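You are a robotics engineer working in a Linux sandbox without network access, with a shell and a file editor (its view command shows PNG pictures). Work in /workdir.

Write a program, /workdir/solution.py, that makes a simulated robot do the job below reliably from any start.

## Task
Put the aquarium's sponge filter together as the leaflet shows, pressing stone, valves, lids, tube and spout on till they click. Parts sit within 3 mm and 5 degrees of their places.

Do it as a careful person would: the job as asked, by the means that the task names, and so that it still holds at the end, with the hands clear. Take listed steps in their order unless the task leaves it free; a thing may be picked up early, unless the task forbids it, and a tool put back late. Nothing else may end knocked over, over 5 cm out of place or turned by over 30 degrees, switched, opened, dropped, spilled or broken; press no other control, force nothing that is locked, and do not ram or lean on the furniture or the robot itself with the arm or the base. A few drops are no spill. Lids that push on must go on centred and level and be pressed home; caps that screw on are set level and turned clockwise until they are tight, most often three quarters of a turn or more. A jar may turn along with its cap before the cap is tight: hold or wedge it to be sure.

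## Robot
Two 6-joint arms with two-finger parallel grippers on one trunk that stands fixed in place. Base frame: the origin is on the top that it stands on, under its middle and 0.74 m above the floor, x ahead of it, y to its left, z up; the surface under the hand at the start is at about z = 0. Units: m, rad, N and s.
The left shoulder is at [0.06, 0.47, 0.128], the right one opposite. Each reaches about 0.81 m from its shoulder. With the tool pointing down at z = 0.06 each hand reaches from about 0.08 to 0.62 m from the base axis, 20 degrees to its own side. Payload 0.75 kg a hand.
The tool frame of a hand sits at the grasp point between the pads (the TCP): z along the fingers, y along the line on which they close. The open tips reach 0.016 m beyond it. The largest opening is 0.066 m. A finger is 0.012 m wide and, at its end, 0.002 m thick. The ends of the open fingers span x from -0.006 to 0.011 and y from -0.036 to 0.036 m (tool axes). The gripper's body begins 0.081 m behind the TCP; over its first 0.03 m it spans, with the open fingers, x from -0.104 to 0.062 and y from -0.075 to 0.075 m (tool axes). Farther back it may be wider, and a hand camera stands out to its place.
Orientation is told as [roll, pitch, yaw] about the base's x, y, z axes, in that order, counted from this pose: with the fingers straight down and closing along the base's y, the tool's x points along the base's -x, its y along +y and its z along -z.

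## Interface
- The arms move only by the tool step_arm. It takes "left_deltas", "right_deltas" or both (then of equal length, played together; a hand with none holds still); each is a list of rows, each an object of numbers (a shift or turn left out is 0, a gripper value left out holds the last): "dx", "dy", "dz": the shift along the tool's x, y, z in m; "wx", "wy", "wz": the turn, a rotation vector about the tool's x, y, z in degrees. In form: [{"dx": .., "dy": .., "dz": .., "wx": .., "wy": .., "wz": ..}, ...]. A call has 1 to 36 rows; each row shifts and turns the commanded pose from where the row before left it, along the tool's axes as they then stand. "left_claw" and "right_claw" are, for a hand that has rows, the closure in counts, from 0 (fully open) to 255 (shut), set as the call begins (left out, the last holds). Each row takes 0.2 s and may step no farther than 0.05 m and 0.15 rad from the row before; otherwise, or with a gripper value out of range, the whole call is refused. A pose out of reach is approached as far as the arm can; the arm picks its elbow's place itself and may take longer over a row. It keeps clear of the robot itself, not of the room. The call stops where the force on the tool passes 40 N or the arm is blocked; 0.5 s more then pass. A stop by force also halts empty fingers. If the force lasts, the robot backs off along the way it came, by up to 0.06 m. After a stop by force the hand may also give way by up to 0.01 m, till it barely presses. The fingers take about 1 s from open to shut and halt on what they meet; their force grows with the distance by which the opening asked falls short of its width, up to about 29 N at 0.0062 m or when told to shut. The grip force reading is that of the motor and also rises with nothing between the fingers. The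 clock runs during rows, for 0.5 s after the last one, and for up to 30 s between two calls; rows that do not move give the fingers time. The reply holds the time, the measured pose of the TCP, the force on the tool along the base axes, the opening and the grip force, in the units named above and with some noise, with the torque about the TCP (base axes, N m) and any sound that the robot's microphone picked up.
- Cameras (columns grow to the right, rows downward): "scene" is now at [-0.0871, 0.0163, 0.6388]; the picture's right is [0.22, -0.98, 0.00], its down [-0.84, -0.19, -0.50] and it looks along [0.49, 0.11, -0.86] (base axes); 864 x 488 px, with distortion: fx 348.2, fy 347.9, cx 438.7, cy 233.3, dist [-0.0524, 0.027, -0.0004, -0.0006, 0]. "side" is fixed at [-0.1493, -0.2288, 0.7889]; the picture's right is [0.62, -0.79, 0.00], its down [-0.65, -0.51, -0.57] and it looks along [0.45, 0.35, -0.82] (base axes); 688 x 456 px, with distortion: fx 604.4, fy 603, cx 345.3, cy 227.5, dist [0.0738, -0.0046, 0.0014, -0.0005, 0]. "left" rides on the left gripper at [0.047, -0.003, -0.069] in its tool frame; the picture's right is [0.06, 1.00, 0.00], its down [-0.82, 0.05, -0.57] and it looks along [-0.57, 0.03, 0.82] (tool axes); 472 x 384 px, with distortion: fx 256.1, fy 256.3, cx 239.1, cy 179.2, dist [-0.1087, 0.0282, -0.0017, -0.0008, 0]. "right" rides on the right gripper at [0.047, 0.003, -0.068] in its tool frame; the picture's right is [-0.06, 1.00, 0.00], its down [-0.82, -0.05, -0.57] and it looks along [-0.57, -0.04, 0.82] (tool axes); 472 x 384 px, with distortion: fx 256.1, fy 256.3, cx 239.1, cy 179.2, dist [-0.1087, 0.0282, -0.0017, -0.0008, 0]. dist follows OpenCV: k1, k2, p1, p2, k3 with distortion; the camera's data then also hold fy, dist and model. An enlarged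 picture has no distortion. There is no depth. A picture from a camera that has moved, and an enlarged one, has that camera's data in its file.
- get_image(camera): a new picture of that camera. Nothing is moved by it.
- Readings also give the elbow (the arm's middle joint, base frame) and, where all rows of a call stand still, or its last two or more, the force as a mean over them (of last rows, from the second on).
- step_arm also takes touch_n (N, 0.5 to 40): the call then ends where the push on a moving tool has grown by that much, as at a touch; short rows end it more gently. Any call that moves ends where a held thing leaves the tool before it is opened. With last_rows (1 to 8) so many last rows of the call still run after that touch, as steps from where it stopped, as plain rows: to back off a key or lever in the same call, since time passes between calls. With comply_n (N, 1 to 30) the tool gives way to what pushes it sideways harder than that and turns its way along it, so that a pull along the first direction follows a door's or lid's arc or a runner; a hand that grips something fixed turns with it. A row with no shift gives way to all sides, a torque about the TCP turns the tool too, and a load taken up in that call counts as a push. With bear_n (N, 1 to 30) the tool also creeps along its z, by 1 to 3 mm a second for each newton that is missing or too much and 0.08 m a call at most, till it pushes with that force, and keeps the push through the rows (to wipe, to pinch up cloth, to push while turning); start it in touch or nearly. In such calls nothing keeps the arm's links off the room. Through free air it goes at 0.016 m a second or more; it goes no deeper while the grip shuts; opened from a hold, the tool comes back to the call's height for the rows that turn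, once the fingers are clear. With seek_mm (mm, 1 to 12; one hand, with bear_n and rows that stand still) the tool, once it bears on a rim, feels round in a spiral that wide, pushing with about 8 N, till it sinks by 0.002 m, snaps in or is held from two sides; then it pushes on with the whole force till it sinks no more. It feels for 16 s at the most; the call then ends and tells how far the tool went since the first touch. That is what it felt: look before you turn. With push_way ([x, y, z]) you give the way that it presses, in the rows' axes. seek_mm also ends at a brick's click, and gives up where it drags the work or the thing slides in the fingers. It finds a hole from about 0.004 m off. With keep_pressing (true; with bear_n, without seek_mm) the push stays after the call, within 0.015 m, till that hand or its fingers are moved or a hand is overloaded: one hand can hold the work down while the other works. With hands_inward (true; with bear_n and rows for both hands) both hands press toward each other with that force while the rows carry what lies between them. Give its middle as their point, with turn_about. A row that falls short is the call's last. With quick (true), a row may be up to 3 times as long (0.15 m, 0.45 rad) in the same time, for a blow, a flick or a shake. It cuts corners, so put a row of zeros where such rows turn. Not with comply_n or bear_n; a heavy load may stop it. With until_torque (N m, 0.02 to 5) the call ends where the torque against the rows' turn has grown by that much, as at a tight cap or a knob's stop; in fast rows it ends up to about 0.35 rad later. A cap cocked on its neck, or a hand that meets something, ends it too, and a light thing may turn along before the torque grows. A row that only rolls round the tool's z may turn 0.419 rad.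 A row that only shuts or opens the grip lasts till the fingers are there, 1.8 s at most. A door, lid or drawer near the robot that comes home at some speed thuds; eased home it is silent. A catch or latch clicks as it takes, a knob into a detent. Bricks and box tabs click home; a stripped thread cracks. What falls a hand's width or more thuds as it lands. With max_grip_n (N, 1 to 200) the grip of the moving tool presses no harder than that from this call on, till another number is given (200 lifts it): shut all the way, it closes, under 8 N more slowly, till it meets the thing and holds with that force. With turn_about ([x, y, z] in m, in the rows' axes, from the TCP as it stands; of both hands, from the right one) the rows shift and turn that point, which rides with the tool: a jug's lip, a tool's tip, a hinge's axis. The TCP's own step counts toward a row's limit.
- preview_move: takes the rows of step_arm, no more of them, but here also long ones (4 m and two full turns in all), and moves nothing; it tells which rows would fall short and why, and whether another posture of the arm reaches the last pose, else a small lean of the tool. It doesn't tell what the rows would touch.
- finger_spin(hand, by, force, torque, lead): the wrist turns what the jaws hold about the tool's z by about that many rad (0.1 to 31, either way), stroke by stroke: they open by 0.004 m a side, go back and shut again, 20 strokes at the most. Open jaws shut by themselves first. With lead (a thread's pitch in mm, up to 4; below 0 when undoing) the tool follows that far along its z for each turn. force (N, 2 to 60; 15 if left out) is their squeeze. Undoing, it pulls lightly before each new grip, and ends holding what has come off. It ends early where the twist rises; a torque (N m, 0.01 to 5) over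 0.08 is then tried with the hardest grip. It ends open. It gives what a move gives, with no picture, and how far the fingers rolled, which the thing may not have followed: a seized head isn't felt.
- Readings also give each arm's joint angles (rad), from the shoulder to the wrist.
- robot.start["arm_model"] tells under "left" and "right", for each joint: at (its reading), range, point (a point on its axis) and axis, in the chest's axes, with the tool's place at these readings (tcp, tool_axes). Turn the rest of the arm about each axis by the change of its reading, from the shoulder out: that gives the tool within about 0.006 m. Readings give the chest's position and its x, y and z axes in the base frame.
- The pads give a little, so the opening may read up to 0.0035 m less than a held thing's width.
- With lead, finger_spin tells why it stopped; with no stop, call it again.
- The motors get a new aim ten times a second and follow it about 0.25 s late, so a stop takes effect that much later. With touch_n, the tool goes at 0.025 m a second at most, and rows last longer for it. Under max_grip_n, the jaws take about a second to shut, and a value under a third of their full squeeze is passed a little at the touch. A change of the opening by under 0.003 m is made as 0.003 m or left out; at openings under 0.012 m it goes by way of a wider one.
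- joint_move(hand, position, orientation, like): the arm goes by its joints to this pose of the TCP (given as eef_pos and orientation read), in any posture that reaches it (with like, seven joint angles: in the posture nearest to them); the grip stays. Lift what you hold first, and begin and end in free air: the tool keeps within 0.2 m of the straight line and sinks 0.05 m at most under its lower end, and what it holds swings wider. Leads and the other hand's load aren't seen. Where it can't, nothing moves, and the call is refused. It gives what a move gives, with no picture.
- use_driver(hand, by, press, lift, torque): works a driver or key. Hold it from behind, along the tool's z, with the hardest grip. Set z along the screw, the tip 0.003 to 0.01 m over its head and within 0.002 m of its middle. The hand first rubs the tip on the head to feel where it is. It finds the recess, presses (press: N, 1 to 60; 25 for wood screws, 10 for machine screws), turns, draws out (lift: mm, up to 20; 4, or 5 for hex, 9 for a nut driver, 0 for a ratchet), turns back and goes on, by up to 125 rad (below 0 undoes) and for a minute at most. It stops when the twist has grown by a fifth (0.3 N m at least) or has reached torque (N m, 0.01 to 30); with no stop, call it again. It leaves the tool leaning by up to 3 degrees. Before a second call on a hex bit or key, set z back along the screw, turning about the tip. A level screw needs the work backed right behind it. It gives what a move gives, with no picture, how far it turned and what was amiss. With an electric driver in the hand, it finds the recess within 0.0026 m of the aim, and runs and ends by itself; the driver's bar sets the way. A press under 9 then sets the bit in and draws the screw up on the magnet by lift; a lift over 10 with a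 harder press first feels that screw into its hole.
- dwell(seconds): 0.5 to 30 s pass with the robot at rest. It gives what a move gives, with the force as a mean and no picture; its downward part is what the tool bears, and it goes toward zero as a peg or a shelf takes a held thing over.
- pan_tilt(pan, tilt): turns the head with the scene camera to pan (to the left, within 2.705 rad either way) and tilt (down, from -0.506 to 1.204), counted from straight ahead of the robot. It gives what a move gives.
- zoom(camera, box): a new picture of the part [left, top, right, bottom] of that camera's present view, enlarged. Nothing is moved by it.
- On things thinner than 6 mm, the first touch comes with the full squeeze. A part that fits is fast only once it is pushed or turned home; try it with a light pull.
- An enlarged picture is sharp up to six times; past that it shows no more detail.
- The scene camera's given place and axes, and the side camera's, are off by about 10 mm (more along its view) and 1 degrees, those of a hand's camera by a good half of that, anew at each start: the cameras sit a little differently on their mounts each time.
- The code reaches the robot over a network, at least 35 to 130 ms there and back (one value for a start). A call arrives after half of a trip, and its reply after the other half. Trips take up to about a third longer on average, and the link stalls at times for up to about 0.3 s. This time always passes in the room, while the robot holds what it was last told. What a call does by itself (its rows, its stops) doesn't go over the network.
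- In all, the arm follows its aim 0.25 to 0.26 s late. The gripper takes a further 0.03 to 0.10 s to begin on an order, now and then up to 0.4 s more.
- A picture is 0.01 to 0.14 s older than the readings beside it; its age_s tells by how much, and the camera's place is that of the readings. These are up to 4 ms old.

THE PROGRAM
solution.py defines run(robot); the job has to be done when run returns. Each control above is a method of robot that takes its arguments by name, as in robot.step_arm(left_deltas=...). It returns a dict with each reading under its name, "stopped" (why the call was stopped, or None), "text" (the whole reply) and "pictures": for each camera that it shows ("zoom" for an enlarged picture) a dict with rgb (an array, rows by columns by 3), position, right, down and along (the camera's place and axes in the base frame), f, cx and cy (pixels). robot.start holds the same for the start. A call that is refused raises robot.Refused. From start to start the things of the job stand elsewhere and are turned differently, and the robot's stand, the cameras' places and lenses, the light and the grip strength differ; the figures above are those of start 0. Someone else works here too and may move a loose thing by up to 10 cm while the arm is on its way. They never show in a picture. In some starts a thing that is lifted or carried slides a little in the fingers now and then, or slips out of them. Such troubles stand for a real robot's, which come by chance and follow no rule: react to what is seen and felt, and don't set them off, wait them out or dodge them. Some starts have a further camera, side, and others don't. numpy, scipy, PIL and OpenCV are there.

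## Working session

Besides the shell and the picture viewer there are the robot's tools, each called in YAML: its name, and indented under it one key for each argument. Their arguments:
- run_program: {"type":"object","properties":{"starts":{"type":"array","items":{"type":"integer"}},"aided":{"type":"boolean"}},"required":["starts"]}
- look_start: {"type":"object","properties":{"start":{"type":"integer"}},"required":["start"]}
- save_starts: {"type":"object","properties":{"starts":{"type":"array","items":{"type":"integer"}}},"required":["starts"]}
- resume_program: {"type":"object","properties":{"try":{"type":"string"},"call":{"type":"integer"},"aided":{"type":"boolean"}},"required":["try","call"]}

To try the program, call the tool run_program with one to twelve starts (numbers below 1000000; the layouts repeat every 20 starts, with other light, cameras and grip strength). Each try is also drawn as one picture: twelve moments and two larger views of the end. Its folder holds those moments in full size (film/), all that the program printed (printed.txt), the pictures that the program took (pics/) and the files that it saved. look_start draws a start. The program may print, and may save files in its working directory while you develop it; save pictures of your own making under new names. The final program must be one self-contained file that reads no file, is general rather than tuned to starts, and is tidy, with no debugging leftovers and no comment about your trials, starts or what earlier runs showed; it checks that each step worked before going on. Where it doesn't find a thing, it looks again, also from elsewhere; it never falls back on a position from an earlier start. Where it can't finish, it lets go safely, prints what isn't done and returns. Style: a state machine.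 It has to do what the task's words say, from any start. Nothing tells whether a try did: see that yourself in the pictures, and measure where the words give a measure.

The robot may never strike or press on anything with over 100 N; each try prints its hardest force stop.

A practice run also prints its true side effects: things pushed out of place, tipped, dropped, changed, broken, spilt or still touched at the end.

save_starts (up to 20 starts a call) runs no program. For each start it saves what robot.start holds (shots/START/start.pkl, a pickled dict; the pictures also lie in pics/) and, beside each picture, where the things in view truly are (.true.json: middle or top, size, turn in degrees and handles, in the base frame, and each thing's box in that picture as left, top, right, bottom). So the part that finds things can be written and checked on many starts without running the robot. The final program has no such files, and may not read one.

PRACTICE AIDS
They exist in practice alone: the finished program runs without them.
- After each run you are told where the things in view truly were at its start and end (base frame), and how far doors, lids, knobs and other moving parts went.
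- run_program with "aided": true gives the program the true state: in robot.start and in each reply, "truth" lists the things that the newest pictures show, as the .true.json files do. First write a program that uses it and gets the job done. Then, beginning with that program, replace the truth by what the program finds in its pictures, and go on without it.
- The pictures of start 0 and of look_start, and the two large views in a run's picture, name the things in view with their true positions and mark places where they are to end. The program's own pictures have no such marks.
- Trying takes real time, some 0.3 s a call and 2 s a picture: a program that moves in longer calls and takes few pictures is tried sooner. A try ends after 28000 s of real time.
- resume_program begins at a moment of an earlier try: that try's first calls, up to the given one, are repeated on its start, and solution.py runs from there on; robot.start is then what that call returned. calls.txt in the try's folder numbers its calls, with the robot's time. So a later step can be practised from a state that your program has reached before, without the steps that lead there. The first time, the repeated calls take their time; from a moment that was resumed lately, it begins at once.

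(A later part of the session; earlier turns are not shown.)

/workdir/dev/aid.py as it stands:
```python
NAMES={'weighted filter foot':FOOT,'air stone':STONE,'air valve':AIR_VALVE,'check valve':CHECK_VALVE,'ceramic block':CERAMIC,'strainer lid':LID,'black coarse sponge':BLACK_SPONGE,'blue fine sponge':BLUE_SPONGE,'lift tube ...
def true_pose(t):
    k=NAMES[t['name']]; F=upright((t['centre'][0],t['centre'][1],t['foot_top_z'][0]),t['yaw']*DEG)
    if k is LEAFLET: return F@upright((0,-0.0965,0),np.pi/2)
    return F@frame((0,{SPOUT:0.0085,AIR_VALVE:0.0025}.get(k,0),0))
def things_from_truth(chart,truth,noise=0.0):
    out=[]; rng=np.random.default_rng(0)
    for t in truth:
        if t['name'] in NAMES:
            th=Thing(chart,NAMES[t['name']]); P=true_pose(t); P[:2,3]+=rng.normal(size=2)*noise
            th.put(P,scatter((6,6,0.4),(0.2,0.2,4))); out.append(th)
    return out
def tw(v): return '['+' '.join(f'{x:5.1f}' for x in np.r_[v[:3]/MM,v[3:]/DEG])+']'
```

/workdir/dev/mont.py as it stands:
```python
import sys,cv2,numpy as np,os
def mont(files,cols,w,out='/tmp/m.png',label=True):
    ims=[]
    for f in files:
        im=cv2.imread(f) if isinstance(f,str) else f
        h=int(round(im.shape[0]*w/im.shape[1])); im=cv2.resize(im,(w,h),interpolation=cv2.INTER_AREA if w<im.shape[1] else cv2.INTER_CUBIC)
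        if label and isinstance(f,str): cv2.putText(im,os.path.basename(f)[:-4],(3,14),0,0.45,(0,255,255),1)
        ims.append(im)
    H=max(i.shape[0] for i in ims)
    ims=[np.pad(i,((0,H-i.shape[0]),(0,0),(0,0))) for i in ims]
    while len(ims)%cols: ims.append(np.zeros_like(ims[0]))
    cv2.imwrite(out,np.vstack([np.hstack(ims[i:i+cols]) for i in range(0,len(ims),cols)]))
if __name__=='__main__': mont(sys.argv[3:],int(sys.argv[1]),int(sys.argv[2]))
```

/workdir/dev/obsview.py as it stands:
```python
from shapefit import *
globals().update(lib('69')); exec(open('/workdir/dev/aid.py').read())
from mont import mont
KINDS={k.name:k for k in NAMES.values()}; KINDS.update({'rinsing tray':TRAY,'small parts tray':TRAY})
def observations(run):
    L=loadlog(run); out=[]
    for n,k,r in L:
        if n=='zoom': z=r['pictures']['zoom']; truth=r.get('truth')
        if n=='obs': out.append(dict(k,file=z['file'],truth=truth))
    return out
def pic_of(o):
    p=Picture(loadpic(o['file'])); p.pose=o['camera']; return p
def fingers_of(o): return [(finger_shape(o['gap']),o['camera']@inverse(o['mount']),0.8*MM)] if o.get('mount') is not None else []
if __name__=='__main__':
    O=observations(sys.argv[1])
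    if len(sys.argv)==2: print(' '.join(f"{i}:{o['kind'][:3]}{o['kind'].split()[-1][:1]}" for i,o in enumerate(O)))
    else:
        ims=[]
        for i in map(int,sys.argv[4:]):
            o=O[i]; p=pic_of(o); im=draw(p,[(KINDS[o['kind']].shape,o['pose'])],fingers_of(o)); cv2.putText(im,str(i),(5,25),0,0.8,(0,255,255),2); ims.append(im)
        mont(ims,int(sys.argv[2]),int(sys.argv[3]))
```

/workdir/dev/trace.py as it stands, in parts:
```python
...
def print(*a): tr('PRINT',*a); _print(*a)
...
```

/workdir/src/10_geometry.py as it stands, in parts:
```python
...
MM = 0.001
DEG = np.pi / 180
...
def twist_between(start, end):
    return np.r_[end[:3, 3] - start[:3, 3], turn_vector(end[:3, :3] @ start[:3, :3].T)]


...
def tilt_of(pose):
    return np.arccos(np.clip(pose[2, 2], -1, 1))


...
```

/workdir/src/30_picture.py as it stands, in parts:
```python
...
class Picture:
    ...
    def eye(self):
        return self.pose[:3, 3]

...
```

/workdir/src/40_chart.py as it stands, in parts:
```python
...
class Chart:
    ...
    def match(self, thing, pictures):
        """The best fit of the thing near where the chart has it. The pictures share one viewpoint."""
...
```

run_program:
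  starts: [44,46,47,48]
  aided: true

```text
start 44: the program ran to its end; ended at 1098 s after 820 calls; force stops 0; side effects: none; picture: runs/017_start44/film.png
truly, at the start (base frame, m): weighted filter foot middle [0.259, 0.134, 0.019], turned 100.0 degrees; ceramic block middle [0.413, 0.123, 0.018], turned 121.0 degrees; black coarse sponge middle [0.355, 0.339, 0.037], turned -90.0 degrees; ceramic block middle [0.309, -0.025, 0.022], turned -89.0 degrees; blue fine sponge middle [0.366, -0.074, 0.037], turned -89.0 degrees; strainer lid middle [0.305, 0.405, 0.052], turned -90.0 degrees; strainer lid middle [0.317, -0.141, 0.052], turned -89.0 degrees; air stone middle [0.233, 0.409, 0.019], turned -90.0 degrees; lift tube middle [0.244, -0.044, 0.074], turned -89.0 degrees; outlet spout middle [0.237, -0.124, 0.028], turned -89.0 degrees; air valve middle [0.23, 0.347, 0.021], turned -90.0 degrees; check valve middle [0.233, 0.285, 0.023], turned -90.0 degrees; rinsing tray middle [0.305, -0.083, 0.011], turned -89.0 degrees; small parts tray middle [0.293, 0.347, 0.006], turned -90.0 degrees; filter leaflet middle [0.622, 0.139, 0.133], turned -90.0 degrees
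truly, at the end (base frame, m): weighted filter foot middle [0.259, 0.134, 0.019], turned 100.0 degrees; ceramic block middle [0.269, 0.081, 0.03], turned 121.0 degrees; black coarse sponge middle [0.268, 0.081, 0.086], turned -118.0 degrees; ceramic block middle [0.249, 0.188, 0.03], turned -44.0 degrees; blue fine sponge middle [0.249, 0.187, 0.086], turned -30.0 degrees; strainer lid middle [0.268, 0.081, 0.078], turned -120.0 degrees; strainer lid middle [0.25, 0.187, 0.078], turned -14.0 degrees; air stone middle [0.259, 0.134, 0.041], turned -106.0 degrees; lift tube middle [0.259, 0.134, 0.096], turned -89.0 degrees; outlet spout middle [0.267, 0.135, 0.176], turned 100.0 degrees; air valve middle [0.294, 0.14, 0.041], turned 100.0 degrees; check valve middle [0.291, 0.14, 0.069], turned -61.0 degrees; green soccer jersey middle [0.153, 0.826, 0.032], its own corners (two of the hem, then the upper outer ends) [[0.161, 0.808, 0.021], [0.167, 0.829, 0.001], [0.093, 0.845, 0.001], [0.257, 0.85, 0.007]], the middle of its top edge [0.156, 0.888, 0.001], 19% lying open; small parts tray middle [0.292, 0.347, 0.006], turned -90.0 degrees

start 46: the program ran to its end; ended at 1214 s after 935 calls; force stops 0; side effects: none; picture: runs/017_start46/film.png
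truly, at the start (base frame, m): weighted filter foot middle [0.202, 0.064, 0.019], turned 16.0 degrees; ceramic block middle [0.255, 0.197, 0.022], turned -90.0 degrees; black coarse sponge middle [0.312, 0.247, 0.037], turned -90.0 degrees; ceramic block middle [0.265, -0.109, 0.022], turned -93.0 degrees; blue fine sponge middle [0.319, -0.162, 0.037], turned -93.0 degrees; strainer lid middle [0.262, 0.313, 0.052], turned -90.0 degrees; strainer lid middle [0.265, -0.226, 0.052], turned -93.0 degrees; air stone middle [0.19, 0.317, 0.019], turned -90.0 degrees; lift tube middle [0.199, -0.124, 0.074], turned -93.0 degrees; outlet spout middle [0.186, -0.203, 0.028], turned -93.0 degrees; air valve middle [0.187, 0.255, 0.021], turned -90.0 degrees; check valve middle [0.19, 0.193, 0.023], turned -90.0 degrees; filter leaflet middle [0.59, -0.041, 0.133], turned -91.0 degrees; rinsing tray middle [0.256, -0.167, 0.011], turned -93.0 degrees; small parts tray middle [0.25, 0.255, 0.006], turned -90.0 degrees
truly, at the end (base frame, m): weighted filter foot middle [0.202, 0.064, 0.019], turned 16.0 degrees; ceramic block middle [0.151, 0.05, 0.03], turned -13.0 degrees; black coarse sponge middle [0.15, 0.049, 0.086], turned -129.0 degrees; ceramic block middle [0.254, 0.08, 0.03], turned -95.0 degrees; blue fine sponge middle [0.254, 0.079, 0.086], turned -74.0 degrees; strainer lid middle [0.15, 0.049, 0.078], turned -104.0 degrees; strainer lid middle [0.254, 0.079, 0.078], turned -32.0 degrees; air stone middle [0.202, 0.064, 0.041], turned -119.0 degrees; lift tube middle [0.202, 0.064, 0.096], turned 27.0 degrees; outlet spout middle [0.204, 0.056, 0.176], turned 16.0 degrees; air valve middle [0.212, 0.03, 0.041], turned 16.0 degrees; check valve middle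 [0.211, 0.032, 0.069], turned -29.0 degrees; green soccer jersey middle [0.103, 0.726, 0.032], its own corners (two of the hem, then the upper outer ends) [[0.111, 0.708, 0.021], [0.117, 0.729, 0.001], [0.042, 0.745, 0.001], [0.207, 0.75, 0.007]], the middle of its top edge [0.106, 0.788, 0.001], 19% lying open
Setback: the strainer lid is not where it was
Setback: the strainer lid is not where it was

start 47: the program ran to its end; ended at 1233 s after 925 calls; force stops 0; side effects: none; picture: runs/017_start47/film.png
truly, at the start (base frame, m): weighted filter foot middle [0.221, 0.133, 0.019], turned -162.0 degrees; ceramic block middle [0.365, 0.173, 0.018], turned 125.0 degrees; black coarse sponge middle [0.341, 0.322, 0.037], turned -106.0 degrees; ceramic block middle [0.307, -0.002, 0.022], turned -91.0 degrees; blue fine sponge middle [0.363, -0.053, 0.037], turned -91.0 degrees; strainer lid middle [0.293, 0.408, 0.052], turned -87.0 degrees; strainer lid middle [0.312, -0.119, 0.052], turned -91.0 degrees; air stone middle [0.221, 0.408, 0.019], turned -87.0 degrees; lift tube middle [0.241, -0.019, 0.074], turned -91.0 degrees; outlet spout middle [0.231, -0.099, 0.028], turned -91.0 degrees; air valve middle [0.221, 0.346, 0.021], turned -87.0 degrees; check valve middle [0.227, 0.284, 0.023], turned -87.0 degrees; rinsing tray middle [0.301, -0.06, 0.011], turned -91.0 degrees; filter leaflet middle [0.592, 0.065, 0.133], turned -90.0 degrees; small parts tray middle [0.284, 0.349, 0.006], turned -87.0 degrees
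truly, at the end (base frame, m): weighted filter foot middle [0.22, 0.133, 0.019], turned -162.0 degrees; ceramic block middle [0.271, 0.151, 0.03], turned 139.0 degrees; black coarse sponge middle [0.272, 0.151, 0.086], turned -133.0 degrees; ceramic block middle [0.169, 0.117, 0.03], turned -75.0 degrees; blue fine sponge middle [0.169, 0.117, 0.086], turned -42.0 degrees; strainer lid middle [0.272, 0.15, 0.078], turned -132.0 degrees; strainer lid middle [0.169, 0.116, 0.078], turned -65.0 degrees; air stone middle [0.22, 0.133, 0.041], turned -134.0 degrees; lift tube middle [0.22, 0.133, 0.097], turned -12.0 degrees; outlet spout middle [0.218, 0.141, 0.178], turned -162.0 degrees; air valve middle [0.209, 0.167, 0.041], turned -162.0 degrees; check valve middle [0.21, 0.165, 0.069], turned -89.0 degrees; green soccer jersey middle [0.153, 0.826, 0.032], its own corners (two of the hem, then the upper outer ends) [[0.161, 0.808, 0.021], [0.167, 0.829, 0.001], [0.093, 0.845, 0.001], [0.257, 0.85, 0.007]], the middle of its top edge [0.156, 0.888, 0.001], 19% lying open; small parts tray middle [0.283, 0.35, 0.006], turned -88.0 degrees

start 48: the program ran to its end; ended at 1841 s after 1131 calls; force stops 0; side effects: none; picture: runs/017_start48/film.png
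truly, at the start (base frame, m): weighted filter foot middle [0.293, 0.105, 0.019], turned -1.0 degrees; ceramic block middle [0.366, 0.22, 0.018], turned -62.0 degrees; black coarse sponge middle [0.307, 0.326, 0.037], turned -103.0 degrees; ceramic block middle [0.309, -0.026, 0.022], turned -93.0 degrees; blue fine sponge middle [0.363, -0.079, 0.037], turned -93.0 degrees; strainer lid middle [0.312, 0.402, 0.052], turned -93.0 degrees; strainer lid middle [0.31, -0.142, 0.052], turned -93.0 degrees; air stone middle [0.24, 0.409, 0.019], turned -93.0 degrees; lift tube middle [0.243, -0.041, 0.074], turned -93.0 degrees; outlet spout middle [0.23, -0.12, 0.028], turned -93.0 degrees; air valve middle [0.234, 0.347, 0.021], turned -93.0 degrees; check valve middle [0.234, 0.285, 0.023], turned -93.0 degrees; rinsing tray middle [0.301, -0.084, 0.011], turned -93.0 degrees; filter leaflet middle [0.599, 0.087, 0.133], turned -90.0 degrees; small parts tray middle [0.297, 0.345, 0.006], turned -93.0 degrees
truly, at the end (base frame, m): weighted filter foot middle [0.293, 0.104, 0.019], turned -2.0 degrees; ceramic block middle [0.239, 0.106, 0.03], turned -78.0 degrees; black coarse sponge middle [0.239, 0.106, 0.086], turned -106.0 degrees; ceramic block middle [0.347, 0.103, 0.03], turned -15.0 degrees; blue fine sponge middle [0.363, -0.079, 0.037], turned -93.0 degrees; strainer lid middle [0.239, 0.106, 0.078], turned -78.0 degrees; strainer lid middle [0.347, 0.103, 0.078], turned -4.0 degrees; air stone middle [0.293, 0.104, 0.041], turned -150.0 degrees; lift tube middle [0.243, -0.041, 0.074], turned -93.0 degrees; outlet spout middle [0.23, -0.12, 0.028], turned -93.0 degrees; air valve middle [0.292, 0.069, 0.041], turned -1.0 degrees; check valve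 middle [0.292, 0.072, 0.069], turned -30.0 degrees; green soccer jersey middle [0.153, 0.826, 0.032], its own corners (two of the hem, then the upper outer ends) [[0.161, 0.808, 0.021], [0.167, 0.829, 0.001], [0.093, 0.845, 0.001], [0.257, 0.85, 0.007]], the middle of its top edge [0.156, 0.888, 0.001], 19% lying open; small parts tray middle [0.296, 0.345, 0.006], turned -92.0 degrees
Setback: the black sponge is not on its seat
Setback: no way is seen to bring the black sponge
Setback: no way is seen to bring the black sponge
Setback: no way is seen to bring the black sponge
Setback: no way is seen to bring the black sponge
Setback: no way is seen to bring the black sponge
Setback: no way is seen to bring the black sponge
Setback: no way is seen to bring the black sponge
Setback: no way is seen to bring the black sponge
Setback: no way is seen to bring the black sponge
Setback: no way is seen to bring the black sponge
Setback: no way is seen to bring the black sponge
Setback: no way is seen to bring the black sponge
Setback: no way is seen to bring the black sponge
Not done: black sponge
Not done: blue sponge
Not done: lift tube
Not done: spout
```

```bash
cd /workdir; python3 dev/moves.py 17_44 17_46 17_47 17_48 | grep -v "sponge.*HELD" | cut -c1-200; sed -n '/== release black sponge/,/== survey/p' runs/017_start48/trace.txt | cut -c1-170 | head -24; echo; sed -n '/== thread lift tube/,/== survey/p;/== thread spout/,/== survey/p' runs/017_start47/trace.txt | cut -c1-170
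```

```text
17_44 call 622 t 847.7->848.9 blue fine sponge [0.25, 0.187, 0.113] yaw -30.0 -> [0.25, 0.187, 0.104] yaw -30.0 tilt 0 | hand-thing before [ 0.    -0.003  0.023] now [ 0.    -0.003  0.014] 
17_46 call 346 t 470.3->472.7 strainer lid [0.261, 0.314, 0.052] yaw -90.0 -> [0.217, 0.231, 0.052] yaw -91.0 tilt 0 | hand-thing before [ 0.001 -0.002  0.139] now [-0.001 -0.002  0.067] 
17_46 call 598 t 788.1->789.4 black coarse sponge [0.15, 0.049, 0.093] yaw -127.0 -> [0.15, 0.05, 0.086] yaw -129.0 tilt 0 | hand-thing before [-0.003  0.005  0.027] now [-0.003  0.005  0.027] 
17_46 call 667 t 884.8->886.4 blue fine sponge [0.256, -0.021, 0.033] yaw -78.0 -> [0.256, -0.019, 0.05] yaw -78.0 tilt 0 | hand-thing before [-0.     0.004  0.028] now [-0.     0.006  0.045] 
17_47 call 592 t 808.9->815.0 blue fine sponge [0.362, -0.053, 0.06] yaw -90.0 -> [0.118, 0.018, 0.083] yaw -60.0 tilt 1 | hand-thing before [0.002 0.004 0.024] now [-0.244  0.077  0.053] 
17_47 call 593 t 815.0->816.3 blue fine sponge [0.118, 0.018, 0.083] yaw -60.0 -> [0.12, 0.02, 0.047] yaw -60.0 tilt 0 | hand-thing before [0.    0.006 0.03 ] now [ 0.002  0.008 -0.001] 
17_47 call 596 t 818.0->819.2 blue fine sponge [0.119, 0.019, 0.044] yaw -60.0 -> [0.119, 0.018, 0.038] yaw -60.0 tilt 1 | hand-thing before [0.001 0.006 0.036] now [0.001 0.005 0.029] 
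== release black sponge t=817 call=576
   bear(0) -> True (1) at [-0.35  0.71 -8.16] tilt 0.5 T(239,106,b53,tilt0,yaw-106) F [-2.3  2.8 -3.6] gap 48.0  
   spread -> None (1) at [ 0.09  0.19 -8.  ] tilt 0.4 T(239,106,b53,tilt0,yaw-106) F [-0.6 -1.4 -2.3] gap 60.1  
== check black sponge t=822 call=579
     obs213 foot           n=205 sup=0.76 tint=0.72 sur= 0.3 d=[  0.2   0.4  -0.1   0.1  -0.0  -0.1] ok=True
     obs214 black sponge   n=176 sup=0.40 tint=1.00 sur= 0.5 d=[  0.4   0.1   0.0   0.3  -0.2   1.4] ok=False
     obs214 black sponge   n=176 sup=0.40 tint=1.00 sur= 0.2 d=[  0.1   0.1  -0.1   0.4   0.2   1.5] ok=False
PRINT Setback: the black sponge is not on its seat
== recover black sponge t=822 call=581
== survey black sponge t=826 call=583

== thread lift tube t=980 call=721
   travel -> None (1) at [  3.28  -0.99 113.82] tilt 0.9 T(218,135,b140,tilt1,yaw-2) F [  4.8 -11.    4.7] gap 23.8  
     obs263 foot           n=232 sup=0.70 tint=0.74 sur= 0.5 d=[ -1.2  -1.0  -0.1  -0.2   0.2   0.1] ok=True
     obs264 lift tube      n=244 sup=0.66 tint=0.98 sur= 0.3 d=[  0.0   0.0   0.2   0.0  -0.1  -0.0] ok=True
   regard -> None (2) at [  2.49  -1.35 113.91] tilt 0.7 T(218,135,b140,tilt1,yaw-2) F [  4.8 -11.    4.7] gap 23.8  
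     obs265 foot           n=186 sup=0.68 tint=0.68 sur= 0.3 d=[ -0.5  -0.3   0.0   0.0   0.1   0.0] ok=True
     obs266 lift tube      n=245 sup=0.69 tint=0.97 sur= 0.0 d=[ -0.1  -0.0   0.1  -0.0   0.0  -0.0] ok=True
   regard -> None (2) at [ 0.54 -1.63 38.76] tilt 1.0 T(219,136,b65,tilt1,yaw-1) F [ 0.6 -1.6  4.4] gap 23.8  
   settle -> True (3) at [-0.33  0.23 33.86] tilt 0.2 T(221,133,b60,tilt0,yaw-1) F [-1.4  4.7 -2.8] gap 23.8  
     obs267 foot           n=204 sup=0.64 tint=0.75 sur= 0.2 d=[ -0.0   0.0  -0.3  -0.1   0.1  -0.0] ok=True
     obs268 lift tube      n=244 sup=0.20 tint=0.94 sur= 3.8 d=[ -0.2   0.1   0.0  -0.2   0.1   0.0] ok=True
     obs268 lift tube      n=248 sup=0.75 tint=0.97 sur=17.3 d=[ -5.9   6.0   1.1   3.4   3.4  -3.2] ok=True
   regard -> None (2) at [-0.83  3.04 29.72] tilt 2.4 T(225,129,b55,tilt3,yaw-2) F [ 4.9 -4.1 20.8] gap 24.3  
   settle -> False (14) at [-0.3   1.64 12.95] tilt 0.6 T(222,132,b57,tilt3,yaw-15) F [-0.9  1.2  0.5] gap 23.4  
   bear(0.5) -> True (1) at [ 0.09  2.53 11.36] tilt 0.6 T(222,131,b56,tilt3,yaw-15) F [ 0.7 -2.   7.9] gap 23.4  
   bear(0.5) -> True (1) at [ 0.09  2.53 11.36] tilt 0.6 T(222,131,b56,tilt3,yaw-15) F [ 1.1 -1.5  9.9] gap 23.4  
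   tap -> False (3) at [ 0.09  2.53 11.36] tilt 0.6 T(222,131,b56,tilt3,yaw-15) F [ 1.1 -1.5  9.9] gap 23.4  
     obs269 foot           n=157 sup=0.71 tint=0.75 sur= 0.1 d=[  0.0  -0.1   0.2   0.0   0.0   0.0] ok=True
     obs270 lift tube      n=238 sup=0.23 tint=0.69 sur= 2.9 d=[  0.0  -0.3   0.4  -0.1  -0.3   0.0] ok=True
     obs270 lift tube      n=222 sup=0.50 tint=0.92 sur= 9.7 d=[  4.7  -2.6   7.9  -1.8  -2.4   1.4] ok=True
   regard -> None (2) at [-3.48  6.32 19.07] tilt 3.5 T(222,131,b56,tilt3,yaw-15) F [ 1.1 -1.5  9.9] gap 23.4  
   settle -> False (14) at [-0.23 -0.05 22.45] tilt 0.5 T(220,134,b60,tilt2,yaw-15) F [-2.   0.5 -1. ] gap 23.4  
   bear(0.5) -> True (1) at [-0.42 -1.03 11.85] tilt 0.3 T(221,134,b49,tilt2,yaw-15) F [ 0.8 -1.3  4.5] gap 23.4  
   bear(0.5) -> True (1) at [-0.9  -0.57  8.95] tilt 0.2 T(221,133,b46,tilt2,yaw-15) F [-0.3 -2.2  4.5] gap 23.4  
   bear(0.5) -> True (1) at [-0.9  -0.66  5.64] tilt 0.3 T(221,133,b43,tilt2,yaw-15) F [-0.4 -1.1  3.9] gap 23.4  
   bear(0.5) -> True (1) at [-0.71 -0.93  2.14] tilt 0.3 T(221,133,b40,tilt2,yaw-15) F [-0.9 -1.1  3.1] gap 23.2  
   tap -> True (5) at [-0.71 -0.93  2.14] tilt 0.3 T(221,133,b40,tilt2,yaw-15) F [-0.9 -1.1  3.1] gap 23.2  
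== press lift tube t=1040 call=772
   bear(0.5) -> True (1) at [-0.82 -1.82 -1.07] tilt 0.3 T(221,134,b36,tilt2,yaw-15) F [-0.2 -2.8  3.7] gap 23.2  
   bear(0.5) -> True (1) at [-1.09 -1.1  -2.17] tilt 0.2 T(221,134,b35,tilt2,yaw-15) F [-0.1 -2.2  8.6] gap 23.2  
   bear(0.5) -> True (1) at [-1.37 -0.79 -2.27] tilt 0.1 T(221,134,b35,tilt2,yaw-15) F [ 0.1 -4.5 10.4] gap 23.4  
   bear(0.5) -> True (1) at [-1.46 -0.84 -2.37] tilt 0.2 T(221,134,b35,tilt2,yaw-15) F [ 0.5 -3.1 10.2] gap 23.4  
   bear(4) -> True (1) at [-1.46 -0.83 -2.47] tilt 0.2 T(221,134,b35,tilt2,yaw-15) F [ 2.  -7.9  9.1] gap 23.4  
   bear(8) -> True (1) at [-1.58 -0.9  -2.47] tilt 0.2 T(221,134,b35,tilt2,yaw-15) F [0.  0.2 9.8] gap 23.4  
   bear(12) -> True (1) at [-2.92 -1.11 -2.39] tilt 0.3 T(222,134,b35,tilt3,yaw-15) F [ 2.4 -3.3 15.6] gap 23.4  
   bear(16) -> True (1) at [-3.66 -1.46 -2.8 ] tilt 0.4 T(223,135,b34,tilt3,yaw-15) F [ 3.3 -3.7 16.9] gap 23.2  
   bear(20) -> True (1) at [-4.9  -1.61 -3.  ] tilt 0.4 T(223,135,b34,tilt4,yaw-15) F [ 4.7 -4.5 21.1] gap 23.2  
   bear(24) -> True (1) at [ -4.43  -6.46 -12.48] tilt 1.3 T(223,138,b26,tilt4,yaw-15) F [ 2.4 -4.  14.1] gap 23.4  
== release lift tube t=1052 call=782
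   bear(0) -> True (1) at [ -4.34  -6.18 -11.88] tilt 1.3 T(223,138,b27,tilt4,yaw-15) F [-0.4  0.1  0.1] gap 23.4  
   spread -> None (1) at [ -5.62  -6.77 -11.39] tilt 1.5 T(220,133,b27,tilt0,yaw-15) F [ 0.5 -1.2 -0.2] gap 33.4  
== check lift tube t=1057 call=785
     obs271 foot           n=209 sup=0.68 tint=0.81 sur= 0.1 d=[  0.1   0.2   0.1   0.0   0.0  -0.0] ok=True
     obs272 lift tube      n=256 sup=0.74 tint=0.97 sur= 1.2 d=[  0.1  -0.2   1.5  -0.2  -0.5  -0.0] ok=True
== push lift tube t=1057 call=787
   settle -> True (3) tip [219.15 133.85 175.04] F [ 1.4 -0.6 -3.8] gap 33.4  
   settle -> True (1) tip [219.45 133.35 170.44] F [-1.9  4.1 -0.2] gap 33.4  
   bear(0.5) -> True (1) tip [219.91 133.12 166.02] F [ 2.5 -6.8  3.3] gap 0.0  
   bear(0.5) -> True (1) tip [220.05 132.73 163.32] F [ 2.5 -2.5  4.3] gap 0.0  
   bear(0.5) -> True (1) tip [220.42 132.38 160.7 ] F [ 1.8 -1.   5.3] gap 0.0  
   bear(0.5) -> True (1) tip [220.02 132.77 158.8 ] F [ 1.  -2.5  4.8] gap 0.0  
   bear(0.5) -> True (1) tip [220.14 132.76 156.49] F [ 1.1 -0.8  4.4] gap 0.0  
   bear(0) -> True (1) tip [220.87 133.31 155.97] F [-1.1 -0.1  0.5] gap 0.0  
   spread -> None (1) tip [219.25 133.43 175.59] F [ 2.4 -1.9 -3.4] gap 33.9  
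== check lift tube t=1077 call=801
     obs273 foot           n=218 sup=0.69 tint=0.78 sur= 0.3 d=[ -0.0  -0.3  -0.2  -0.0  -0.0   0.0] ok=True
     obs274 lift tube      n=263 sup=0.74 tint=0.96 sur= 0.9 d=[  0.3  -0.2   1.3   0.1  -0.3   0.0] ok=True
== push lift tube t=1077 call=803
   settle -> True (1) tip [221.08 132.64 174.06] F [-5.  10.8 -4.7] gap 33.9  
   settle -> True (1) tip [220.48 132.13 171.59] F [-0.7  2.   1.2] gap 33.9  
   bear(0.5) -> True (1) tip [220.31 130.85 167.39] F [ 1.4 -4.8  4.1] gap 0.2  
   bear(0.5) -> True (1) tip [220.22 130.74 165.99] F [ 1.6 -4.2  3.6] gap 0.2  
   bear(0.5) -> True (1) tip [220.32 131.33 163.79] F [ 2.  -3.7  3.1] gap 0.2  
   bear(0.5) -> True (1) tip [220.13 131.32 162.39] F [ 1.7 -4.6  4. ] gap 0.2  
   bear(0.5) -> True (1) tip [220.45 131.08 160.28] F [ 1.2 -2.5  3.4] gap 0.2  
   bear(0.5) -> True (1) tip [220.26 131.27 159.38] F [ 1.1 -3.3  4.1] gap 0.2  
   bear(0.5) -> True (1) tip [220.06 131.76 157.68] F [ 1.1 -2.4  3.2] gap 0.2  
   bear(0) -> True (1) tip [220.7  132.21 157.56] F [ 1.9 -0.2 -1.9] gap 0.2  
   spread -> None (1) tip [219.46 132.84 177.39] F [-1.1  2.4 -5.5] gap 34.2  
== check lift tube t=1097 call=817
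     obs275 foot           n=220 sup=0.69 tint=0.75 sur= 0.2 d=[  0.1   0.0  -0.3  -0.0  -0.0   0.0] ok=True
     obs276 lift tube      n=263 sup=0.74 tint=0.96 sur= 0.8 d=[  0.4  -0.0   1.2   0.1  -0.2   0.0] ok=True
== survey spout t=1097 call=819
== thread spout t=1191 call=884
   travel -> None (2) at [-2.09  0.02 38.79] tilt 1.1 T(221,142,b189,tilt1,yaw-162) F [  3.7 -11.    2.6] gap 29.3  
     obs297 foot           n=223 sup=0.72 tint=0.79 sur= 0.2 d=[  0.4   0.7  -0.2   0.2  -0.1   0.1] ok=True
     obs298 lift tube      n= 93 sup=0.83 tint=1.00 sur= 2.3 d=[  0.2  -0.6   0.6  -0.0  -0.1   0.0] ok=True
     obs299 spout          n= 92 sup=0.80 tint=0.58 sur= 0.2 d=[ -0.0   0.1   0.1   0.0   0.0  -0.0] ok=True
   regard -> None (3) at [-2.49 -0.01 38.47] tilt 1.3 T(221,142,b189,tilt1,yaw-162) F [  3.7 -11.    2.6] gap 29.3  
     obs300 foot           n=208 sup=0.74 tint=0.81 sur= 0.3 d=[ -0.2  -0.2  -0.3   0.0   0.0   0.0] ok=True
     obs301 lift tube      n= 77 sup=0.83 tint=1.00 sur= 0.3 d=[  0.1  -0.0   0.3  -0.0  -0.0   0.0] ok=True
     obs302 spout          n= 92 sup=0.82 tint=0.60 sur= 0.1 d=[ -0.0   0.1   0.1   0.0   0.0  -0.0] ok=True
   regard -> None (3) at [-2.82 -0.5  24.62] tilt 1.3 T(220,143,b176,tilt1,yaw-162) F [ 2.  -1.2  3.6] gap 29.3  
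   settle -> True (3) at [-0.08 -0.34 17.7 ] tilt 1.0 T(218,141,b169,tilt1,yaw-162) F [ 4.  -7.4  0.5] gap 29.3  
   bear(0.5) -> True (1) at [ 1.48  0.49 10.88] tilt 0.2 T(217,140,b163,tilt0,yaw-162) F [-0.3 -0.2  4.3] gap 29.3  
   bear(0.5) -> True (1) at [1.3  0.12 9.7 ] tilt 0.3 T(217,140,b162,tilt0,yaw-162) F [ 0.8 -2.3  4.7] gap 29.3  
   bear(0.5) -> True (1) at [ 1.56 -0.42  8.7 ] tilt 0.2 T(217,140,b160,tilt0,yaw-162) F [ 1.3 -2.6  3.8] gap 29.3  
   tap -> True (4) at [ 1.56 -0.42  8.7 ] tilt 0.2 T(217,140,b160,tilt0,yaw-162) F [ 1.3 -2.6  3.8] gap 29.3  
== press spout t=1209 call=900
   bear(0.5) -> True (1) at [1.58 0.04 7.2 ] tilt 0.3 T(217,140,b159,tilt0,yaw-162) F [ 0.4 -0.9  4.5] gap 29.3  
   bear(0.5) -> True (1) at [ 1.55 -0.4   5.6 ] tilt 0.2 T(216,140,b157,tilt0,yaw-162) F [ 1.  -2.5  4.7] gap 29.3  
   bear(0.5) -> True (1) at [ 1.44 -0.67  2.8 ] tilt 0.2 T(216,141,b155,tilt0,yaw-162) F [ 2.5 -3.4  4.8] gap 29.3  
   bear(0.5) -> True (1) at [1.55 0.47 2.78] tilt 0.4 T(217,140,b154,tilt0,yaw-162) F [ 2.8 -2.8  7.1] gap 29.3  
   bear(0.5) -> True (1) at [1.64 0.44 2.58] tilt 0.4 T(217,140,b154,tilt0,yaw-162) F [ 2.  -2.9  7.7] gap 29.3  
   bear(4) -> True (1) at [1.49 0.01 2.58] tilt 0.2 T(217,140,b154,tilt0,yaw-162) F [ 2.3 -1.8  7.7] gap 29.3  
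   bear(8) -> True (1) at [ 1.26 -0.38  2.48] tilt 0.2 T(217,140,b154,tilt0,yaw-162) F [ 0.3 -0.5 11.3] gap 29.3  
   bear(12) -> True (1) at [ 0.94 -0.62  2.38] tilt 0.0 T(217,141,b154,tilt0,yaw-162) F [ 2.5 -3.4 14.5] gap 29.3  
   !! left ['heard: snap'] None
   bear(16) -> True (1) at [ 1.14 -0.43  1.28] tilt 0.2 T(217,141,b153,tilt0,yaw-162) F [ 2.  -5.9 20.1] gap 29.3 ['heard: snap'] 
== release spout t=1220 call=909
   bear(0) -> True (1) at [ 0.6  -0.29  1.47] tilt 0.1 T(217,141,b154,tilt0,yaw-162) F [-0.1  0.4  1.9] gap 29.3  
   spread -> None (1) at [0.75 0.82 1.57] tilt 0.3 T(218,141,b154,tilt0,yaw-162) F [-0.3  0.   0.8] gap 40.3  
== check spout t=1225 call=912
     obs303 foot           n=198 sup=0.83 tint=0.66 sur= 0.4 d=[ -0.3   0.2  -0.5   0.0   0.0   0.1] ok=True
     obs304 spout          n=127 sup=0.79 tint=0.61 sur= 1.3 d=[ -0.3   0.1   1.6   0.5  -0.0   0.1] ok=True
== survey  t=1225 call=914
```

```bash
cd /workdir/dev; python3 obsview.py 17_48 2 600 214 213; cp /tmp/m.png /tmp/a.png; python3 obsview.py 17_47 2 600 268 270; python3 -c "
import cv2,numpy as np
cv2.imwrite('/tmp/m.png',np.vstack([cv2.imread('/tmp/a.png'),cv2.imread('/tmp/m.png')]))"; cd ..; grep -B12 "lid is not where" runs/017_start46/trace.txt | cut -c1-150; cat runs/01[5-7]*/trace.txt | grep "obs.*ok=True" | python3 -c "
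import sys,re,collections,numpy as np
d=collections.defaultdict(dict); k=0; last=None
for l in sys.stdin:
    m=re.match(r'\s*obs(\d+) (.{14}) n=\s*(\d+) sup=([\d.]+)',l)
    if m[1]!=last: k+=1; last=m[1]
    d[m[2]][k]=max(d[m[2]].get(k,0),float(m[4]))
for n,v in d.items(): print(n,len(v),np.percentile(list(v.values()),[0,2,10,50]).round(2))
"
```

```text
     obs141 black sponge   n=184 sup=0.80 tint=0.94 sur= 0.9 d=[  0.3   0.5  -0.8  -0.1  -0.0  -0.1] ok=True
     obs142 blue sponge    n=246 sup=0.85 tint=1.00 sur= 0.0 d=[ -0.1   0.1   0.1  -0.0  -0.0   0.0] ok=True
     obs143 lift tube      n=272 sup=0.78 tint=0.97 sur= 0.1 d=[ -0.1   0.1   0.1  -0.0  -0.0   0.0] ok=True
== choose strainer lid t=459 call=342
   plan left take -30/0 (-0.0) leave -75 (-0.1) spot None
== fetch strainer lid t=459 call=342
   travel -> None (1) tip [263.94 313.06 171.22] F [-0.2 -1.5  5.1] gap 49.2  
   spread -> None (1) tip [263.74 313.07 170.77] F [ 1.7 -1.4  4.3] gap 38.3  
     obs144 strainer lid   n=196 sup=0.76 tint=0.87 sur= 0.7 d=[ -0.6  -0.5  -0.6  -0.0   0.3  -0.1] ok=True
   travel -> None (1) tip [260.61 313.45  99.15] F [-0.3 -1.7  4. ] gap 38.3  
     obs145 strainer lid   n=191 sup=0.06 tint=0.00 sur= 1.1 d=[ -0.3  -1.2  -0.1  -0.1   0.0   0.5] ok=False
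     obs145 strainer lid   n=210 sup=0.06 tint=0.00 sur= 4.5 d=[  8.5   2.4  -0.1   0.1  -0.1   0.2] ok=False
PRINT Setback: the strainer lid is not where it was
--
     obs176 blue sponge    n=246 sup=0.85 tint=1.00 sur= 0.0 d=[ -0.1   0.1   0.1   0.0  -0.0  -0.0] ok=True
     obs177 lift tube      n=272 sup=0.78 tint=0.97 sur= 0.0 d=[ -0.1   0.1   0.1  -0.0  -0.0   0.0] ok=True
== choose strainer lid t=557 call=421
   plan right take 45/0 (-0.0) leave 90 (-0.1) spot [250. -20.   0.]
== fetch strainer lid t=557 call=421
   travel -> None (1) tip [ 252.05 -231.71  171.84] F [-0.4  0.7  4.8] gap 66.0  
   spread -> None (1) tip [ 251.75 -231.81  169.54] F [0.7 3.3 2.5] gap 38.0  
     obs178 strainer lid   n=217 sup=0.53 tint=0.85 sur= 4.8 d=[ 18.3  10.5  -7.9   0.7  -2.5  -0.9] ok=True
     obs178 strainer lid   n=218 sup=0.54 tint=0.85 sur= 4.0 d=[ 18.5  10.1  -7.5   0.5  -2.7  -1.0] ok=True
   travel -> None (1) tip [ 255.44 -229.67  103.65] F [1.5 0.  3.1] gap 38.0  
     obs179 strainer lid   n=212 sup=0.41 tint=0.89 sur= 0.6 d=[  0.2  -1.0   0.6   0.2  -0.0  -3.7] ok=False
     obs179 strainer lid   n=214 sup=0.41 tint=0.89 sur= 0.2 d=[  0.3  -1.0   0.6   0.1   0.0  -1.0] ok=False
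PRINT Setback: the strainer lid is not where it was
air stone      94 [0.7  0.72 0.73 0.8 ]
foot           567 [0.46 0.51 0.59 0.72]
air valve      114 [0.6  0.61 0.64 0.75]
check valve    100 [0.66 0.68 0.73 0.82]
ceramic block  290 [0.59 0.63 0.65 0.78]
strainer lid   402 [0.53 0.61 0.68 0.8 ]
black sponge   150 [0.43 0.45 0.49 0.7 ]
blue sponge    262 [0.43 0.46 0.64 0.76]
lift tube      272 [0.49 0.51 0.61 0.73]
spout          258 [0.61 0.63 0.72 0.78]
leaflet        130 [0.73 0.75 0.77 0.78]
tray           398 [0.46 0.47 0.62 0.81]
```

View /tmp/m.png

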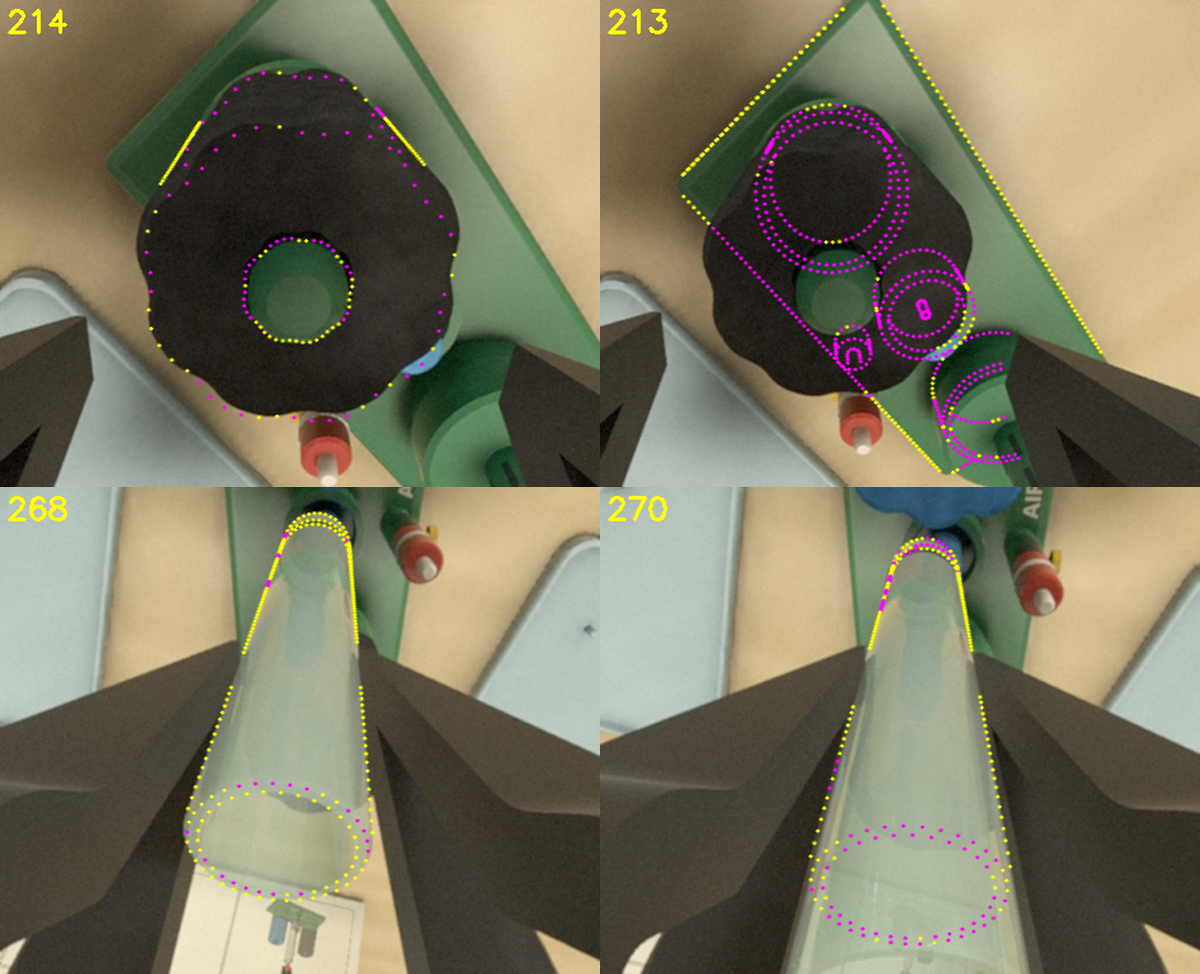

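```bash
cd /workdir/dev; python3 obsview.py 17_46 3 560 178 179 192; grep -A22 "obs179" ../runs/017_start46/trace.txt | tail -12 | cut -c1-150;  sed -n '/obs192/,+8p' ../runs/017_start46/trace.txt | cut -c1-150; python3 - <<'EOF'
from obsview import *
O=observations('17_46')
for i in (178,179):
    o=O[i]; print(o['pose'][:3,3]/MM,tilt_of(o['pose'])/DEG,o['post'][:3,3]/MM,tw(twist_between(np.eye(4),o['mount'])))
for r in ('17_44','17_46','17_47','17_48','16_45'):
    O=observations(r)
    for s in('left','right'):
        o=next((o for o in O if o['side']==s),None)
        if o: print(r,s,tw(twist_between(np.eye(4),o['mount'])))
EOF
```

```text
     obs186 black sponge   n=184 sup=0.80 tint=0.94 sur= 0.5 d=[  0.5   0.4  -0.9  -0.0   0.0  -0.0] ok=True
     obs187 blue sponge    n=246 sup=0.86 tint=1.00 sur= 0.0 d=[ -0.1   0.1   0.1   0.0   0.0  -0.0] ok=True
     obs188 lift tube      n=272 sup=0.78 tint=0.97 sur= 0.0 d=[ -0.0   0.0   0.1  -0.0  -0.0   0.0] ok=True
== choose strainer lid t=582 call=439
   plan right take 15/0 (-0.1) leave 90 (-0.1) spot [250. -20.   0.]
== fetch strainer lid t=582 call=439
   travel -> None (1) tip [ 259.96 -229.78  171.93] F [0.7 0.8 3.9] gap 38.0  
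   spread -> None (1) tip [ 259.92 -229.88  171.55] F [1.1 0.8 3.2] gap 38.0  
     obs189 strainer lid   n=215 sup=0.82 tint=0.90 sur=16.4 d=[ -3.2  -3.4   6.6  -0.6   0.7   1.0] ok=True
   travel -> None (1) tip [ 255.78 -229.87  100.79] F [1.4 0.1 4.6] gap 38.0  
     obs190 strainer lid   n=213 sup=0.79 tint=0.91 sur= 2.7 d=[ -0.0  -1.5   1.9  -0.2   0.0  -0.1] ok=True
   settle -> True (2) tip [ 253.96 -228.04  103.96] F [ 0.6  0.9 -4.5] gap 38.0  
     obs192 strainer lid   n=166 sup=0.75 tint=0.84 sur= 0.0 d=[ -0.1   0.0  -0.0  -0.0   0.1   0.0] ok=True
   pick -> None (13) tip [ 254.04 -227.92   54.01] F [-1.  -0.3 -6.4] gap 14.5  
== relay strainer lid t=608 call=452
   travel -> None (2) tip [250.33 -23.21  45.38] F [0.3 2.2 4. ] gap 14.5  
     obs193 strainer lid   n=166 sup=0.78 tint=0.58 sur= 0.1 d=[ -0.0  -0.0   0.0   0.1   0.0   0.0] ok=True
   settle -> True (1) tip [250.07 -22.41  34.08] F [0.7 1.2 3.4] gap 14.5  
   bear(0.5) -> True (1) tip [250.51 -22.16  26.83] F [-0.2  2.4  3.2] gap 14.5  
   bear(0.5) -> True (1) tip [250.72 -21.76  24.42] F [0.4 1.2 7. ] gap 14.5  
   bear(0.5) -> True (1) tip [250.72 -21.76  24.42] F [ 0.3  1.3 10.2] gap 14.5  
[ 273.008 -217.573   -3.658] 2.699683246030581 [ 256.091 -227.048    3.773] [ 53.1   3.3 -75.6 -27.0 -28.4  90.7]
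[ 256.35  -228.087    4.334] 0.17466302723751737 [ 256.091 -227.048    3.773] [ 53.1   3.3 -75.6 -27.0 -28.4  90.7]
17_44 left [ 51.0  -8.2 -73.6 -28.3 -26.2  83.2]
17_44 right [ 54.5  -1.0 -68.1 -26.9 -28.6  90.2]
17_46 left [ 39.1  -6.6 -64.7 -28.3 -26.3  83.3]
17_46 right [ 53.1   3.3 -75.6 -27.0 -28.4  90.7]
17_47 left [ 47.1  -3.6 -66.9 -28.4 -26.4  83.5]
17_47 right [ 41.0   0.2 -61.6 -26.5 -28.9  90.4]
17_48 left [ 48.2  -6.4 -68.5 -27.9 -26.3  83.4]
17_48 right [ 45.4   6.5 -68.9 -26.4 -29.0  89.9]
16_45 left [ 55.7  -4.0 -77.7 -28.4 -26.1  83.3]
16_45 right [ 45.7   1.6 -68.8 -26.9 -29.3  90.7]
```

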